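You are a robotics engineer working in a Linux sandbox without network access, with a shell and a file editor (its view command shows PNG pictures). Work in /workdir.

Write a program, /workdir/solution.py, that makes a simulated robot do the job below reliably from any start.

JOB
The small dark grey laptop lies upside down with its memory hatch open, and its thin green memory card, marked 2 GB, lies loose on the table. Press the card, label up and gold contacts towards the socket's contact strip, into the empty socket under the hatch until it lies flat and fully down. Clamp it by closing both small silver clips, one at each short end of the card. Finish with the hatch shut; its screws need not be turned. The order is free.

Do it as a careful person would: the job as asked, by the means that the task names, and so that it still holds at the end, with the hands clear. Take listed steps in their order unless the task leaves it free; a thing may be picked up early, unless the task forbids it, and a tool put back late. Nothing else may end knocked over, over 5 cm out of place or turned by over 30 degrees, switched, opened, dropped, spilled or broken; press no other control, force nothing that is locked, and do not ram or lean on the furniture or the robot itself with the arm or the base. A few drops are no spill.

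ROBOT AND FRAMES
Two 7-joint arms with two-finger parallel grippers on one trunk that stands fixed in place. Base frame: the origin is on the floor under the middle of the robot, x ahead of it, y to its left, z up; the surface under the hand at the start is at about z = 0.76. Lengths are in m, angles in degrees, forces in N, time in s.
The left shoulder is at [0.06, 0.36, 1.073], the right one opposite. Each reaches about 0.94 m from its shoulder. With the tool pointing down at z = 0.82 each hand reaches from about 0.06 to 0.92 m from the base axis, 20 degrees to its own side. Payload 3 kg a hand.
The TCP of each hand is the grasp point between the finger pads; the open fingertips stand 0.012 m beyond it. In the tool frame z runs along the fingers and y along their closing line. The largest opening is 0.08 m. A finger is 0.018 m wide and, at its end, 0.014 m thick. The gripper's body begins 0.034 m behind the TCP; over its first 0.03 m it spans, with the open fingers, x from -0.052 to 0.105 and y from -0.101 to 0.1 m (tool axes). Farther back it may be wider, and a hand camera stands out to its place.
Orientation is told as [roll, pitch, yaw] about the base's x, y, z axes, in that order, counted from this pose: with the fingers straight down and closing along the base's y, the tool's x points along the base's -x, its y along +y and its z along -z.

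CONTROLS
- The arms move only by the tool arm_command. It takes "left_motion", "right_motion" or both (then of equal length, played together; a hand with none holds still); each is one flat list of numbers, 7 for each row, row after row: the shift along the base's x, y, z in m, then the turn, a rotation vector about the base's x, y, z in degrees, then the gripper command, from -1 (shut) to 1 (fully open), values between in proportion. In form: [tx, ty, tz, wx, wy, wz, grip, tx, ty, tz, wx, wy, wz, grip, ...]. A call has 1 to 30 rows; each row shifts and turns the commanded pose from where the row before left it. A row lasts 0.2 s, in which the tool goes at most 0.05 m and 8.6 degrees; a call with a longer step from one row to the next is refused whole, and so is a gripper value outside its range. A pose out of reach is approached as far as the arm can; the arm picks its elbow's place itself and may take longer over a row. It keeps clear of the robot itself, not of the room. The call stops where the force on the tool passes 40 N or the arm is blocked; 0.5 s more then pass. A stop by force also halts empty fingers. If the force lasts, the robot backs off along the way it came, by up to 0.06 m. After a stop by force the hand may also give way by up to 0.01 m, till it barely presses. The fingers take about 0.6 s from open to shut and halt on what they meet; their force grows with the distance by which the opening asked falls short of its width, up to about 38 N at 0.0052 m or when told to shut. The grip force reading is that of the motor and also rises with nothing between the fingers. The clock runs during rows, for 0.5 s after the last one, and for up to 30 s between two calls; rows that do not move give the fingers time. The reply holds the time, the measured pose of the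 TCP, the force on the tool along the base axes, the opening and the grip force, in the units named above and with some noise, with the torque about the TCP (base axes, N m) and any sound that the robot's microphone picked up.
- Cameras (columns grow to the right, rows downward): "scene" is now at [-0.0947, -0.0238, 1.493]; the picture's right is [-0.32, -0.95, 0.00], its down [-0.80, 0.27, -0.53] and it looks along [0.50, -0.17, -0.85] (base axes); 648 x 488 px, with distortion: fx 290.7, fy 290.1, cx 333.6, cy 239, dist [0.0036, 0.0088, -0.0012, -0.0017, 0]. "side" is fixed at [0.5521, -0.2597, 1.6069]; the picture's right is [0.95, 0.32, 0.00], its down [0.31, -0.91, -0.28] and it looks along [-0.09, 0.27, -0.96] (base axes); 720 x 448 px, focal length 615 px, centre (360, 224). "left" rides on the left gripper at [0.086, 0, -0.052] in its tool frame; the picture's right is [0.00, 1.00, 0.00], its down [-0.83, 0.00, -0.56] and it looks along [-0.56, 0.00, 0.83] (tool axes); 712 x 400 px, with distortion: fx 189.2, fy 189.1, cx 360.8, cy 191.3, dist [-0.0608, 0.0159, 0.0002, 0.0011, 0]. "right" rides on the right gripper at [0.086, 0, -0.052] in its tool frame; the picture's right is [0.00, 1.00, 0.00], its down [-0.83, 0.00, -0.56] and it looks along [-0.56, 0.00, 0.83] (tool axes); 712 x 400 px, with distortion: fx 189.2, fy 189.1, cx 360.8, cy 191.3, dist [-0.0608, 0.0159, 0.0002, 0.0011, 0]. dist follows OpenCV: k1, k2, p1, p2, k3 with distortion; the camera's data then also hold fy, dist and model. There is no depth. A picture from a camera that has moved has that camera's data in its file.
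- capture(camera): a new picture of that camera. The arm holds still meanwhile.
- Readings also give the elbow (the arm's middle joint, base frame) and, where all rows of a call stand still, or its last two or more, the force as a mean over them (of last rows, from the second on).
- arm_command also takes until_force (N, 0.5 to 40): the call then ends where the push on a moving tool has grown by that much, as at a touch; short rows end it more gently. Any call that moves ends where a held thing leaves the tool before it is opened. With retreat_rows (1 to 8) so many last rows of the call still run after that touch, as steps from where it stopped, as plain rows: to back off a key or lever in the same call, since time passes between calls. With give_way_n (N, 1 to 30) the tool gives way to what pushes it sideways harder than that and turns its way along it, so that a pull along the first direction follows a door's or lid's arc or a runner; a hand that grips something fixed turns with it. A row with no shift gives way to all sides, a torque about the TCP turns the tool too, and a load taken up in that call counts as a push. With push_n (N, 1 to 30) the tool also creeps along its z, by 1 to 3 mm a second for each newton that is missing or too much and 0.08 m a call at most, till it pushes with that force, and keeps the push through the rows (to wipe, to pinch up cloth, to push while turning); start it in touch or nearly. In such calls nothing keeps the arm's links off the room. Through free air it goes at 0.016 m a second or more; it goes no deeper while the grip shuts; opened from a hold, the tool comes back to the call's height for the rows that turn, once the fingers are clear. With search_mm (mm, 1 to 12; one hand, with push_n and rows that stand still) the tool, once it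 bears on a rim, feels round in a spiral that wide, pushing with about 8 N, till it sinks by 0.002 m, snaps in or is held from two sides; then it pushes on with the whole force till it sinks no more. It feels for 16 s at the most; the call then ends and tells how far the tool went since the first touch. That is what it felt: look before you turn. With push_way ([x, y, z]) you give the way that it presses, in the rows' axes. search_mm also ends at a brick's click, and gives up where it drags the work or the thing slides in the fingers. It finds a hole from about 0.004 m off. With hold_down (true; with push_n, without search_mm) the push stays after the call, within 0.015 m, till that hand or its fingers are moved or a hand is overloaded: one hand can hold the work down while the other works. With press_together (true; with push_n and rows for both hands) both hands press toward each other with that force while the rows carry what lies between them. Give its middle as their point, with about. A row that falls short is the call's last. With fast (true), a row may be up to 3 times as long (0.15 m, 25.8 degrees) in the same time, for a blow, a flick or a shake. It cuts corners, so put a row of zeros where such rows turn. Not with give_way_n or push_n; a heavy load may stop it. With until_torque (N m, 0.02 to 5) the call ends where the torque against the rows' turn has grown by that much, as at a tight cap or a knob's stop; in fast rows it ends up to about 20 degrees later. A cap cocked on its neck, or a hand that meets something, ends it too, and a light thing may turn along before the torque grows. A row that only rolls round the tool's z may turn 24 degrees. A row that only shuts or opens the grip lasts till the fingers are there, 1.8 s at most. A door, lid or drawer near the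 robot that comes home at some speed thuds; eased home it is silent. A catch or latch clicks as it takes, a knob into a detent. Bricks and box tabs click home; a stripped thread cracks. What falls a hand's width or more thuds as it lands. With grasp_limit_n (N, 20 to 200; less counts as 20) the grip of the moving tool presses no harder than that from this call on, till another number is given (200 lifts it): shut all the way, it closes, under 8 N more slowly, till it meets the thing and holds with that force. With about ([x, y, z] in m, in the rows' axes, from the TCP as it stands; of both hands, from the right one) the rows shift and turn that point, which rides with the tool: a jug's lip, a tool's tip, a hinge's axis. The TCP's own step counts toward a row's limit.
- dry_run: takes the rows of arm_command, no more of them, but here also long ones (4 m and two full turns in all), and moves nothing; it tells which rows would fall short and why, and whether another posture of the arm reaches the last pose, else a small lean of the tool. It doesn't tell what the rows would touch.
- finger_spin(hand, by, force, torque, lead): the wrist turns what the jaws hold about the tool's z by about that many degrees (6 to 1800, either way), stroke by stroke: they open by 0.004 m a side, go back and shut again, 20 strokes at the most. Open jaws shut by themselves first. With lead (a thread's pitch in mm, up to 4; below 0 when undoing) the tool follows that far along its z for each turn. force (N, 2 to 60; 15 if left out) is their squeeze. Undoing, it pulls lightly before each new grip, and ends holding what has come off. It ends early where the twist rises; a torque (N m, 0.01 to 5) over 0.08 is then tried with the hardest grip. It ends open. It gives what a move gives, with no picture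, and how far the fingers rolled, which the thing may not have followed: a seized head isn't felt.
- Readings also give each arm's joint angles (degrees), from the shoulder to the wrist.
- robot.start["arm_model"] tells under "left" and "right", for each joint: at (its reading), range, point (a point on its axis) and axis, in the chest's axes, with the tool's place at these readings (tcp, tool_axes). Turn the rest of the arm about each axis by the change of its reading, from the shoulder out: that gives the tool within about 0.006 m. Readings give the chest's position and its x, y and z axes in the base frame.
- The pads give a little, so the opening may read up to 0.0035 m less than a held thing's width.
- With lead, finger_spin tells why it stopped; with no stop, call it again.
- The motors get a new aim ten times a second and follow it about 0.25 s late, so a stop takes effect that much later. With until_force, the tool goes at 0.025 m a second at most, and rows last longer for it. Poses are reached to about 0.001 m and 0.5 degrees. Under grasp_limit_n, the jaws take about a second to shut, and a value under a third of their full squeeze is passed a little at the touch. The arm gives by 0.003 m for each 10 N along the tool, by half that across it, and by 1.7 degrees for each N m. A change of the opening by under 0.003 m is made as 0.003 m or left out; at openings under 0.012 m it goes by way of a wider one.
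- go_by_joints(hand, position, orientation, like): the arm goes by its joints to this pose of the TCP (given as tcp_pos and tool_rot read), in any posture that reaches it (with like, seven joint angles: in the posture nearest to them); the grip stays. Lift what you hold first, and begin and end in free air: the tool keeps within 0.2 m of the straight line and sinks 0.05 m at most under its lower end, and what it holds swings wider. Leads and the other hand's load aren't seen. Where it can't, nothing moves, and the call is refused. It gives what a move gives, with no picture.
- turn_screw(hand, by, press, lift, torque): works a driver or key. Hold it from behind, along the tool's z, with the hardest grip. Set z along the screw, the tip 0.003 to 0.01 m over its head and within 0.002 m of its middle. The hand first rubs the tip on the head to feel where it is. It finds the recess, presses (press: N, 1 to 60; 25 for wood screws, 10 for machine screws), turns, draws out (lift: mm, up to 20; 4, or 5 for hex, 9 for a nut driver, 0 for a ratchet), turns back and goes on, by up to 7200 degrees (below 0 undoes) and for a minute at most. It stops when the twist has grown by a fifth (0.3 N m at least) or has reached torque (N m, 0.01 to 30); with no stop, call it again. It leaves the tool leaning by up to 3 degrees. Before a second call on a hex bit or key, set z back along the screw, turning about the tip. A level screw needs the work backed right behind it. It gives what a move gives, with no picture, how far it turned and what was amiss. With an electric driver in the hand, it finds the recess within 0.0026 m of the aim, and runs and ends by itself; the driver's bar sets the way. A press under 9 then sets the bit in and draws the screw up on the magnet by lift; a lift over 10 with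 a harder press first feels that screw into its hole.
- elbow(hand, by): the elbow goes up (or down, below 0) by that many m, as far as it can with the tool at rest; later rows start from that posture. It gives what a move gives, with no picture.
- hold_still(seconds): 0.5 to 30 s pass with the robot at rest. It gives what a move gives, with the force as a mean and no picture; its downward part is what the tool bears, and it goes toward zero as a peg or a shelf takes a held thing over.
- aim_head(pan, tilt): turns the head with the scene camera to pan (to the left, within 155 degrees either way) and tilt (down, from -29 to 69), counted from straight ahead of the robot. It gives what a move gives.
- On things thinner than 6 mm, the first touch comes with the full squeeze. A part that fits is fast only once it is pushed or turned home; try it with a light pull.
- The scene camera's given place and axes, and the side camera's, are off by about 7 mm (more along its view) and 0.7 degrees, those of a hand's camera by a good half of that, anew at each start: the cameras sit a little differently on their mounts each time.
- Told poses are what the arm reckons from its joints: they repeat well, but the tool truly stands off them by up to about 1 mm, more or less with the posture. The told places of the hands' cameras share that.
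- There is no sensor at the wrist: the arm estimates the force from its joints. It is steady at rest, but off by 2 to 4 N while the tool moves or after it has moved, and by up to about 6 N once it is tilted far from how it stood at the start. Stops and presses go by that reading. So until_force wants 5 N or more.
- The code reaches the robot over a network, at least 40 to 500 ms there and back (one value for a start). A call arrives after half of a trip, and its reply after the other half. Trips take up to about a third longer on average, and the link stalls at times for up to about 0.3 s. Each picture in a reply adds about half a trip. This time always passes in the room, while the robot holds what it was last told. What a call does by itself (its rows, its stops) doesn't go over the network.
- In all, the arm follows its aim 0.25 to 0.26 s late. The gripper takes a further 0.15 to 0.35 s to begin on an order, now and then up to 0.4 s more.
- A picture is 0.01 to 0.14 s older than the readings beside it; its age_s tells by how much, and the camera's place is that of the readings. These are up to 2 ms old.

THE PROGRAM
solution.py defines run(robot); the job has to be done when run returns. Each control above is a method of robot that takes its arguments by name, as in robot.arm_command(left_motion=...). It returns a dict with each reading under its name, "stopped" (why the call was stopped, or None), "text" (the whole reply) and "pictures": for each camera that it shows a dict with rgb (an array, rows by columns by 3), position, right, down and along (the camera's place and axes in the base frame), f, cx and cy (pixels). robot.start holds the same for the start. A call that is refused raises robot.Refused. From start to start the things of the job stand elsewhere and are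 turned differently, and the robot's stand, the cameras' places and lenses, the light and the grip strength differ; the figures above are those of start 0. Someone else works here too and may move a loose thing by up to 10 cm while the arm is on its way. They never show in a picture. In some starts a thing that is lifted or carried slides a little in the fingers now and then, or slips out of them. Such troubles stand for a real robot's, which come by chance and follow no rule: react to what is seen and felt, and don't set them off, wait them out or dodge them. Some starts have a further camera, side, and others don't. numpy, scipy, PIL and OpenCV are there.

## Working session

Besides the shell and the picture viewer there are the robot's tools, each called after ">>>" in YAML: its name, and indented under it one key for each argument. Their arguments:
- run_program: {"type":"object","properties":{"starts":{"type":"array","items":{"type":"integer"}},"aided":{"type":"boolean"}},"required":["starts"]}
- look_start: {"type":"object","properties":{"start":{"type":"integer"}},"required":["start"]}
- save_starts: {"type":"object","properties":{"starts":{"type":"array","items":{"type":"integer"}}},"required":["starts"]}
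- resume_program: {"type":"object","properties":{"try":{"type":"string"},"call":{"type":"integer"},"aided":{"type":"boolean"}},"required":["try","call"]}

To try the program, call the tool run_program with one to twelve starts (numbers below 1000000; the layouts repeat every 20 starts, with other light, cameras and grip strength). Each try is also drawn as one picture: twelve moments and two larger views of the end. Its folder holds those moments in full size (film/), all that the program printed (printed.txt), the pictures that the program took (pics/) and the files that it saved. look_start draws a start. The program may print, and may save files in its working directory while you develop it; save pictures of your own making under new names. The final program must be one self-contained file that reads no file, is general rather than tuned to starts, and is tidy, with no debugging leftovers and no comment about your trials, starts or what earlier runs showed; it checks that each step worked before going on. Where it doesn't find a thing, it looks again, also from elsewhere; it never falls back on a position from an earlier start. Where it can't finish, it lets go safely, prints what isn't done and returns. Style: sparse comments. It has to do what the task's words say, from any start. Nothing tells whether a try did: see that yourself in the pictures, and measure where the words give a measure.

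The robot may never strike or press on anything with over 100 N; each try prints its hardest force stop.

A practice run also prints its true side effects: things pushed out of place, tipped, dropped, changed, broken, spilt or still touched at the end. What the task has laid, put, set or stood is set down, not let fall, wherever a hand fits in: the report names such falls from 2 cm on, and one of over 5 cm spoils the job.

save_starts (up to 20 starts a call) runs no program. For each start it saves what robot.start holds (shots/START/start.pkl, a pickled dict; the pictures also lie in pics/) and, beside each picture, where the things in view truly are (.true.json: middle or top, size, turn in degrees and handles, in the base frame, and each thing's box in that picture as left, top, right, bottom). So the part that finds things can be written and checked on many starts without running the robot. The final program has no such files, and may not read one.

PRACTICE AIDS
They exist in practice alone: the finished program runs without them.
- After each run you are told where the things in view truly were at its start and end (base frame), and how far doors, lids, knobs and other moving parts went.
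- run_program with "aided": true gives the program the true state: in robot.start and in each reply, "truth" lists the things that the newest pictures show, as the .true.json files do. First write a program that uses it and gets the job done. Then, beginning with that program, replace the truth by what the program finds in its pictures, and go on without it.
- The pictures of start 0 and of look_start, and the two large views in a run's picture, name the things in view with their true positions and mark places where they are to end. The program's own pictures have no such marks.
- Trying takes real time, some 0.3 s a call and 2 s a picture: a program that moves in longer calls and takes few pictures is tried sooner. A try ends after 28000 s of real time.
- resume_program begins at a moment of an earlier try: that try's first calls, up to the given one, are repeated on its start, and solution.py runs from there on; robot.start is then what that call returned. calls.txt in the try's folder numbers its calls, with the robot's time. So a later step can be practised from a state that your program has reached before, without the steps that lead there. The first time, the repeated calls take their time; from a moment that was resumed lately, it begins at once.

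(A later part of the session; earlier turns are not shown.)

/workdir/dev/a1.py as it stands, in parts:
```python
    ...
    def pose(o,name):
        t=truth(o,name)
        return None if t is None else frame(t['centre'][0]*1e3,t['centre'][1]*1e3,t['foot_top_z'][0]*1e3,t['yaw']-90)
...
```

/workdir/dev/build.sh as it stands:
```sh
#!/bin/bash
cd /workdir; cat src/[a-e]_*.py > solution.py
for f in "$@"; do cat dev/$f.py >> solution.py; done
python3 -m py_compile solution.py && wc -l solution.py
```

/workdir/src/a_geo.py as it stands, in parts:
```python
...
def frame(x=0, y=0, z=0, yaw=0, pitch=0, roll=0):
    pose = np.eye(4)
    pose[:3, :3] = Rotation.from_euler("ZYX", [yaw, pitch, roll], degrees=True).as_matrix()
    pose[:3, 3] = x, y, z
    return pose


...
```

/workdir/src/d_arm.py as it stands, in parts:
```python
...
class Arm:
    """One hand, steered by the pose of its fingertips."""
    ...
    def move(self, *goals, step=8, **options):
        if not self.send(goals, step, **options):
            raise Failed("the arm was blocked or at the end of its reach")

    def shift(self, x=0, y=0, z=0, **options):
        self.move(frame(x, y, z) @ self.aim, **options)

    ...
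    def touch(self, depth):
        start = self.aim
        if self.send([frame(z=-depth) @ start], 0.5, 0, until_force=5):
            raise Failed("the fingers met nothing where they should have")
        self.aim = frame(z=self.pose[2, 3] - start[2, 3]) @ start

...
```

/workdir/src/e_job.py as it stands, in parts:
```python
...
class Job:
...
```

```bash
cd /workdir && python3 dev/sum.py 043 | sed 's/  */ /g'; grep -B4 -A2 "passed its limit" runs/043_start718/verbose.txt | cut -c1-190 | sed 's/  */ /g'; echo; sed -n '/look 13/,/clip_shut/p' runs/043_start719/verbose.txt | grep -v "search\|  look" | cut -c1-150 | sed 's/  */ /g'
```

```text
043_start710 Tl picks [(-169, 49)] held [(8.3, -0.4, -0.0), (7.9, -0.3, -0.5)] insp 4 [-0.9 0. 1.1 -0.7 0.8 -0.8] minsh 0.77 0.88 F9 Scc [30.09] 
043_start711 Tr picks [(-168, 51)] held [(8.1, -0.3, -0.0), (8.1, -1.8, 3.9)] insp 4 [ 0.1 -0.2 -0.4 0.2 -1. 0.5] minsh 0.74 0.76 F9 Scc [29.67] 
043_start712 Tr picks [(-169, 50)] held [(8.0, -0.3, -0.0), (7.6, -2.2, 5.6)] insp 4 [-1.1 0.1 0.8 -1.4 -0.6 -1.9] minsh 0.80 0.79 F11 Scc [29.76] 
043_start713 Tl picks [(-168, 51)] held [(7.7, -0.4, -0.0), (7.9, -0.6, -0.8)] insp 4 [-0.7 0.4 0.6 -0.4 0.1 -0. ] minsh 0.78 0.85 F10 Scc [29.97] 
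043_start714 Tl picks [(-168, 51)] held [(7.9, -0.6, -0.0), (8.5, -0.5, -2.0)] insp 4 [-1. 0. 0.1 -1.7 -1.1 -0.1] minsh 0.83 0.77 F8 Scc [30.25] 
043_start715 Tl picks [(-169, 50)] held [(8.6, -0.3, -0.0), (9.0, -1.6, 2.5)] insp 4 [-2.7 -0.4 0.7 -1.6 -0.4 -0.9] minsh 0.81 0.80 F9 Scc [29.85] 
043_start716 Tl picks [(-168, 49)] held [(7.2, -0.6, -0.0), (7.8, -0.9, -1.1)] insp 4 [-0.8 0.2 -0.7 -1.1 -2. 0. ] minsh 0.82 0.81 F7 Scc [30.08] 
043_start717 Tr picks [(-169, 50)] held [(7.5, -0.5, -0.0), (7.4, -3.5, 8.0)] insp 4 [-1.2 0.4 0.6 -1. -0.2 -0.2] minsh 0.76 0.81 F9 Scc [30.06] 
043_start718 Tl picks [(-169, 51)] held [(8.1, -0.2, -0.0), (7.9, 0.2, -1.9)] insp 4 [-1.1 -0.2 0.8 -1.1 0.5 -0.4] minsh 0.84 0.85 F8 Scc [29.96] 
043_start719 Tl picks [(-168, 50)] held [(7.9, -0.4, -0.0), (7.8, -0.0, -1.7)] insp 5 [-4. -0.2 0.7 -2. -2.5 -0.6] minsh 0.81 0.82 F29 Scc [29.65] 
 t150.6 close_clip [ -5.64 -10.59 27.86 -0.08 14.8 -0.4 ] F [-2.1 1.4 7.6] w39.8 heard: click
 t152.0 close_clip [ -5.79 -12.14 28.97 0.02 15. -0.1 ] F [-0.6 0. -0.6] w40.0 
 t153.7 close_clip [ -5.78 -11.44 39.37 0.02 15. -0.1 ] F [-1. 0. -0.2] w40.0 
 t156.6 close_clip [-5.37 24.16 33.27 0.02 15. -0.1 ] F [-1.2 -0.1 0.8] w40.0 
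 t159.6 close_clip [-5.15 24.06 28.57 0.02 14.9 -0.1 ] F [-1.7 0.1 -0.3] w40.0 stops so far: 1, the hardest at 40 N | stopped in row 12 (left hand): the force on the tool passed its 
 t164.9 slide [-5.21 12.16 29.17 0.02 15. -0.1 ] F [-2.1 1.1 0. ] w40.0 stops so far: 1, the hardest at 40 N
 t166.2 close_clip [-5.19 11.38 28.67 0.12 14.9 -0. ] F [-3.5 1.4 4.5] w40.0 stops so far: 1, the hardest at 40 N

 t76.9 carry_low [-169.1 50.02 37.65 0.68 0.1 -0.1 ] F [ 0.6 0.2 -2. ] w66.6 
 t83.5 carry_low [60.05 -0.38 37.65 -0.12 -0.2 0.2 ] F [ 1.3 -0.9 -1.3] w66.6 
 fit card share 0.95 n83 [68.01 -0.31 37.26 -0.23 -0.38 0.27]
 in_hand [ 7.96 0.08 -0.42 -0.11 -0.18 0.07]
 fit laptop share 0.81 n137 [-0.46 0.08 0. -0.13 -0. 0. ]
 t86.3 lay_in [19.27 -0.28 44.68 0.01 25.1 -0.2 ] F [ 2.1 -0.1 -2. ] w66.6 
 fit card share 0.92 n79 [26.35 -0.17 41.01 -0.11 23.11 -0.15]
 in_hand [ 7.96 0.11 -0.32 -0.12 -1.99 0.1 ]
 fit laptop share 0.89 n81 [-0.22 0.09 0. -0.27 -0. 0. ]
 t88.0 lay_in [-5.55 -0.7 42.75 0.38 26.9 0.1 ] F [ 1.2 -0.3 -1.6] w66.6 
 fit card share 0.82 n70 [ 1.09 -0.62 39.14 0.19 26.37 0.18]
 in_hand [ 7.55 0.03 -0.21 -0.17 -0.53 0.17]
 fit laptop share 0.84 n90 [ 0.66 -0.05 0. 0.46 -0. 0. ]
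 t89.3 lay_in [-0.72 0.23 37.72 1.52 25.3 3.3 ] F [ 0.6 -1.5 -1.2] w66.6 
 t91.5 lay_in [-0.84 0.33 32.83 1.42 25.4 3.3 ] F [-0.5 -0.1 0.7] w66.6 
 t93.5 lay_in [-0.33 -1.54 32.62 1.62 25.3 3.5 ] F [0. 3. 0.] w66.6 
 t95.1 lay_in [-1.06 -2.35 30.62 0.22 25.5 -0. ] F [ 0.7 -0.7 -0.1] w66.6 
 fit card share 0.95 n81 [ 5.97 -2.29 27.23 0.01 23.79 0.09]
 in_hand [ 7.8 0.03 -0.03 -0.19 -1.71 0.18]
 fit laptop share 0.88 n93 [ 0.12 -1.77 0. -0.16 -0. 0. ]
 t98.0 lay_in [ 3.66 -0.39 31.35 0.28 26.9 -0.1 ] F [-2.5 0.9 -1. ] w66.6 
 t100.2 lay_in [ 4.56 -0.39 31.25 0.28 26.9 -0.1 ] F [ 0.3 1.1 -0.4] w71.7 
 t101.8 slide [ 7.76 -0.08 45.05 0.28 26.9 -0.1 ] F [ 0.4 0. -2.5] w71.7 
 t103.6 inspect [ 4.36 -0.11 47.78 0.18 20.1 0.2 ] F [ 1.5 -0.2 -1.6] w79.7 
 fit card share 0.94 n80 [10.39 -0.17 20.96 -1.78 -2.52 -0.55]
 fit laptop share 0.84 n99 [ 4.4 -0.05 0. 0.19 0. -0. ]
 inspect [-4. -0.15 0.66 -1.97 -2.52 -0.55]
 t108.8 press_home [ 0.46 -0.44 47.78 -0.21 20.1 -0.2 ] F [ 0.6 0.4 -0.6] w0.0 
 t110.1 press_home [-3.74 -0.69 36.78 -0.71 20.1 -0.2 ] F [1.6 0.1 0. ] w0.0 
 t115.7 press_home [-3.52 -0.57 27.47 -1.01 20. -0.2 ] F [-0.5 -0.5 1.1] w0.0 stopped in row 24 (left hand): touch
 t119.0 press_home [ 0.47 -0.82 27.28 0.89 20.1 -0.2 ] F [-1.1 0.2 3.4] w0.0 
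 t120.2 press_home [ 0.87 -0.8 27.18 0.89 20.1 -0.1 ] F [-3.9 1.1 8.2] w0.0 
 t121.4 press_home [ 0.82 -0.83 27.16 0.79 19.8 -0.3 ] F [-0.3 -0.5 10.9] w0.0 
 t122.6 press_home [ 0.9 -0.81 27.06 0.79 19.9 -0.2 ] F [-4.2 0.3 14.1] w0.0 
 t123.8 press_home [ 0.82 -0.81 26.96 0.79 19.8 -0.2 ] F [-3.4 0.8 17.7] w0.0 
 t124.9 press_home [ 0.86 -0.83 26.94 0.79 19.6 -0.3 ] F [-2.6 1.4 21.4] w0.0 
 t126.1 press_home [ 0.8 -0.85 26.83 0.79 19.4 -0.4 ] F [-1.3 0. 24.5] w0.0 
 t127.3 press_home [ 0.8 -0.85 26.83 0.79 19.4 -0.4 ] F [-3.5 0.9 29.1] w0.0 
 t129.3 press_home [ 0.89 -0.42 27.37 0.89 20. -0.2 ] F [ 1.3 -0.1 0.5] w0.0 
 t130.8 press_home [ 0.99 -0.42 39.87 0.89 20. -0.2 ] F [ 0.4 1.5 -2.5] w0.0 
 t132.4 inspect [ 5.29 -0.07 47.77 0.19 20. -0.2 ] F [ 1.4 -0.5 -2.7] w79.7 
 fit card share 0.95 n80 [ 6.42 0.14 20.77 -1.56 -2.28 0.54]
 fit laptop share 0.81 n104 [ 0.61 -0.13 0. 0.25 -0. 0. ]
 inspect [-4.19 0.25 0.47 -1.81 -2.28 0.54]
 t138.1 press_home [ 4.57 0.04 47.77 -0.05 20. -0.2 ] F [ 1.4 -0.5 -2.6] w0.0 
 t139.6 press_home [-4.23 -0.37 36.57 -0.55 20. -0.2 ] F [ 1.1 -0.4 -0.6] w0.0 
 t144.3 press_home [-4.33 -0.57 27.37 -0.55 20. -0.2 ] F [0.8 0.2 1.6] w0.0 stopped in row 21 (left hand): touch
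 t147.7 press_home [ 0.77 -0.69 27.27 0.75 20. -0.2 ] F [-1.9 0. 2.4] w0.0 heard: snap
 t148.7 press_home [ 0.77 -0.69 27.57 0.75 20. -0.2 ] F [-0.9 0.1 0.2] w0.0 
 t150.3 press_home [ 0.67 -0.19 39.67 0.75 20. -0.2 ] F [ 1.3 -0.9 -2.5] w0.0 
 t151.9 inspect [ 4.99 -0.18 48.16 0.25 19.9 -0.2 ] F [ 0.9 0.4 -1.5] w79.9 
 fit card share 0.96 n81 [ 9.36 0.09 20.68 -1.21 -0.05 -0.62]
 fit laptop share 0.84 n106 [-0. 0.07 0. -0.09 -0. 0. ]
 inspect [-0.64 0.03 0.38 -1.12 -0.05 -0.62]
 t153.6 inspect [ 5. -0.31 48.16 -0.16 19.9 -0.2 ] F [ 1.1 0.5 -1.4] w79.9 
 fit card share 0.93 n80 [ 9.37 0.04 20.74 -1.19 0.1 -0.61]
 fit laptop share 0.82 n106 [-0.01 -0.02 0. 0.01 -0. 0. ]
 inspect [-0.62 0.05 0.44 -1.19 0.1 -0.61]
 clip_shut False
```

```bash
cd /workdir && grep -n "15[3-9]\.[0-9] s" runs/043_start718/calls.txt; grep -h "passed its limit" -B1 runs/*_start204/verbose.txt runs/*_start116/verbose.txt 2>/dev/null | cut -c1-200; for f in runs/04[13]_start*/verbose.txt; do grep "close_clip .*stopped in row" $f | sed 's/.*close_clip \[//; s/\].*stopped in row/ row/; s/(//' | awk '{printf "%s z%s r%s %s | ", $2,$3,$(NF>12?8:8),$9}'; echo; done
```

```text
85:85 153.7 s arm_command
86:86 156.6 s arm_command
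87:87 159.6 s arm_command
      t153.1 close_clip [-4.61 23.8  33.7   0.12 15.2  -0.2 ] F [2.2 1.1 0.4] w40.0 
      t155.9 close_clip [-4.31 24.12 28.9   0.12 15.2  -0.1 ] F [ 0.1  1.3 -0.7] w40.0 stops so far: 1, the hardest at 40 N | stopped in row 11 (left hand): the force on the tool passed its limit at 4
--
      t151.3 close_clips [-6.8  23.21 27.28  0.05 14.8   0.3 ] F [ 0.  -0.4  5.4] w40.3 
      t153.6 close_clips [-5.96 18.18 26.98  0.15 14.8   0.6 ] F [ 1.2 -0.5  3. ] w40.3 stops so far: 1, the hardest at 40 N | stopped in row 8 (left hand): the force on the tool passed its limit at 4
-24.06 z28.66 r14 right | 23.36 z28.96 r14 right | 
-23.71 z28.36 r14 left | 23.9 z28.66 r15 left | 
-24.38 z28.29 r14 right | 24.13 z28.59 r17 right | 
-23.71 z28.78 r16 right | 24.21 z28.78 r14 right | 
-24.43 z28.29 r15 left | 23.34 z28.58 r15 left | 
-23.75 z28.2 r15 right | 24.17 z28.6 r15 right | 
-23.65 z28.76 r13 right | 24.47 z28.66 r17 right | 
-24.62 z28.47 r15 left | 23.4 z28.57 r14 left | 
-24.7 z28.58 r14 left | 23.92 z28.68 r14 left | 
-24.84 z28.48 r13 left | 23.34 z28.67 r15 left | 
-24.11 z28.8 r14 left | 24.01 z28.7 r13 left | 
-23.56 z28.49 r14 right | 24.46 z28.49 r14 right | 
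-24.18 z28.67 r12 right | 24.34 z28.47 r14 right | 
-23.74 z28.57 r14 left | 24.49 z28.67 r14 left | 
-24.77 z28.66 r15 left | 23.89 z28.76 r14 left | 
-24.58 z28.47 r14 left | 23.64 z28.67 r14 left | 
-24.22 z28.6 r14 left | 23.49 z28.7 r14 left | 
-23.41 z28.78 r14 right | 24.3 z28.88 r14 right | 
-24.06 z28.17 r14 left | 24.06 z28.57 r12 left | 
-23.63 z28.66 r15 left | 23.59 z28.66 r14 left | 
```

```bash
cd /workdir && cat > dev/x2.py <<'EOF'


def run(robot):
    job=Job(robot); arm=job.arm=job.left; arm.opening=40; home=arm.aim
    out=[]
    read=Arm.read
    def rd(self,reply): read(self,reply); out.append(reply)
    Arm.read=rd
    for dx,dy in [(0,0),(0,0),(0,0),(0,-1),(0,-.5),(0,.5),(0,1),(0,2),(0,3),(1,0),(-1,0),(1,1),(-1,1),(1,-1),(-1,-1),(0,0)]:
        if out: arm.move(frame(dx,dy,3)@home,frame(dx,dy)@home,step=3)
        arm.touch(11); r=out[-1]
        print(dx,dy,(arm.pose[:3,3]-home[:3,3]).round(1),arm.force,'LIMIT' if 'passed its limit' in r['text'] else '',str(r['stopped'])[:22])
        arm.shift(z=5,step=3)
EOF
dev/build.sh x2
```

```text
747 solution.py
```

>>> resume_program:
  try: "043_start718"
  call: 86

```text
start 718: the program ran to its end; ended at 257 s after 47 calls; force stops 2, the hardest at 40 N; side effects: none; picture: runs/044_start718/film.png
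truly, at the start (base frame, m): small laptop middle [0.47, 0.05, 0.773], turned 90.0 degrees; left memory clip middle [0.472, 0.01, 0.782], turned to 65.0 degrees (shut 0.0, open 65.0); right memory clip middle [0.472, 0.09, 0.782], turned to 65.0 degrees (shut 0.0, open 65.0); memory hatch middle [0.425, 0.05, 0.825], turned to 118.2 degrees (shut 0.0, open 120.0); pliers middle [0.697, -0.068, 0.768], turned 100.0 degrees; kitchen scale middle [0.37, 0.33, 0.769], turned -90.0 degrees; spray bottle trigger middle [0.898, -0.182, 0.985], turned to -0.0 degrees (shut 0.0, open 20.0); drinking glass middle [0.58, 0.51, 0.815], turned 90.0 degrees; spray bottle middle [0.88, -0.15, 0.895], turned 120.0 degrees; kitchen scale tare button middle [0.284, 0.275, 0.779], slid to -0.0 (shut 0.0, open 0.002); water beaker middle [0.71, 0.52, 0.825], turned 90.0 degrees; memory module middle [0.31, 0.1, 0.762], turned 90.0 degrees; microfibre cloth middle [0.799, 0.251, 0.763], its own corners [[0.976, 0.093, 0.763], [0.955, 0.416, 0.764], [0.633, 0.402, 0.763], [0.653, 0.08, 0.765]], 100% lying open
truly, at the end (base frame, m): small laptop middle [0.47, 0.049, 0.773], turned 90.0 degrees; memory hatch middle [0.424, 0.049, 0.825], turned to 119.4 degrees (shut 0.0, open 120.0); memory module middle [0.48, 0.049, 0.782], turned 89.0 degrees; kitchen scale tare button middle [0.284, 0.275, 0.779], slid to -0.0 (shut 0.0, open 0.002); kitchen scale middle [0.37, 0.33, 0.769], turned -90.0 degrees; pliers middle [0.697, -0.068, 0.768], turned 100.0 degrees; microfibre cloth middle [0.799, 0.251, 0.763], its own corners [[0.976, 0.093, 0.763], [0.955, 0.416, 0.764], [0.633, 0.402, 0.763], [0.653, 0.08, 0.765]], 100% lying open
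truly, parts that move: left memory clip turns from 0 (shut) to 65 (open) degrees: 65 at the start, -0 to 65 on the way, -0 at the end; right memory clip turns from 0 (shut) to 65 (open) degrees: 65 at the start, 65 to 65 on the way, 65 at the end; memory hatch turns from 0 (shut) to 120 (open) degrees: 118.2 at the start, 118.2 to 119.4 on the way, 119.4 at the end; spray bottle trigger turns from 0 (shut) to 20 (open) degrees: -0 at the start, -0 to -0 on the way, -0 at the end; kitchen scale tare button slides from 0 (shut) to 2 (open) mm: -0 at the start, -0 to -0 on the way, -0 at the end
0 0 [ 0.4  0.  -4.9] [-1.7  0.1 -0.3] LIMIT stopped in row 12 (lef
0 0 [ 0.1  0.3 -5. ] [-1.   0.8  0.8]  stopped in row 15 (lef
0 0 [ 0.2  0.2 -5. ] [-1.1  1.4  1.5]  stopped in row 15 (lef
0 -1 [-0.3 -0.8 -5.2] [-0.9  1.1  1.8]  stopped in row 15 (lef
0 -0.5 [ 0.  -0.7 -5.1] [-1.3  0.4  1.1]  stopped in row 15 (lef
0 0.5 [ 0.4  0.8 -5. ] [-1.8  0.9  0.9]  stopped in row 15 (lef
0 1 [-0.1  0.7 -5. ] [-0.5  0.2  1.3]  stopped in row 14 (lef
0 2 [ 0.2  1.9 -4.7] [-0.4  0.   0.9]  stopped in row 15 (lef
0 3 [ 0.1  2.9 -4.9] [-1.1 -1.   0.5]  stopped in row 14 (lef
1 0 [ 0.9  0.1 -4.9] [-2.1 -0.5  0.9]  stopped in row 15 (lef
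-1 0 [-1.3  0.1 -5.2] [-1.4 -0.5  1.6]  stopped in row 15 (lef
1 1 [ 0.9  0.7 -4.9] [-1.9 -0.5  1.5]  stopped in row 15 (lef
-1 1 [-1.2  1.4 -5. ] [-2.1  1.1  1.5] LIMIT stopped in row 12 (lef
1 -1 [ 0.6 -0.7 -5. ] [-1.6  0.6  1.6]  stopped in row 15 (lef
-1 -1 [-1.5 -0.9 -5. ] [-0.5  0.9  1.9]  stopped in row 15 (lef
0 0 [-0.5 -0.2 -5.1] [-0.5  0.4  0.7]  stopped in row 14 (lef
```

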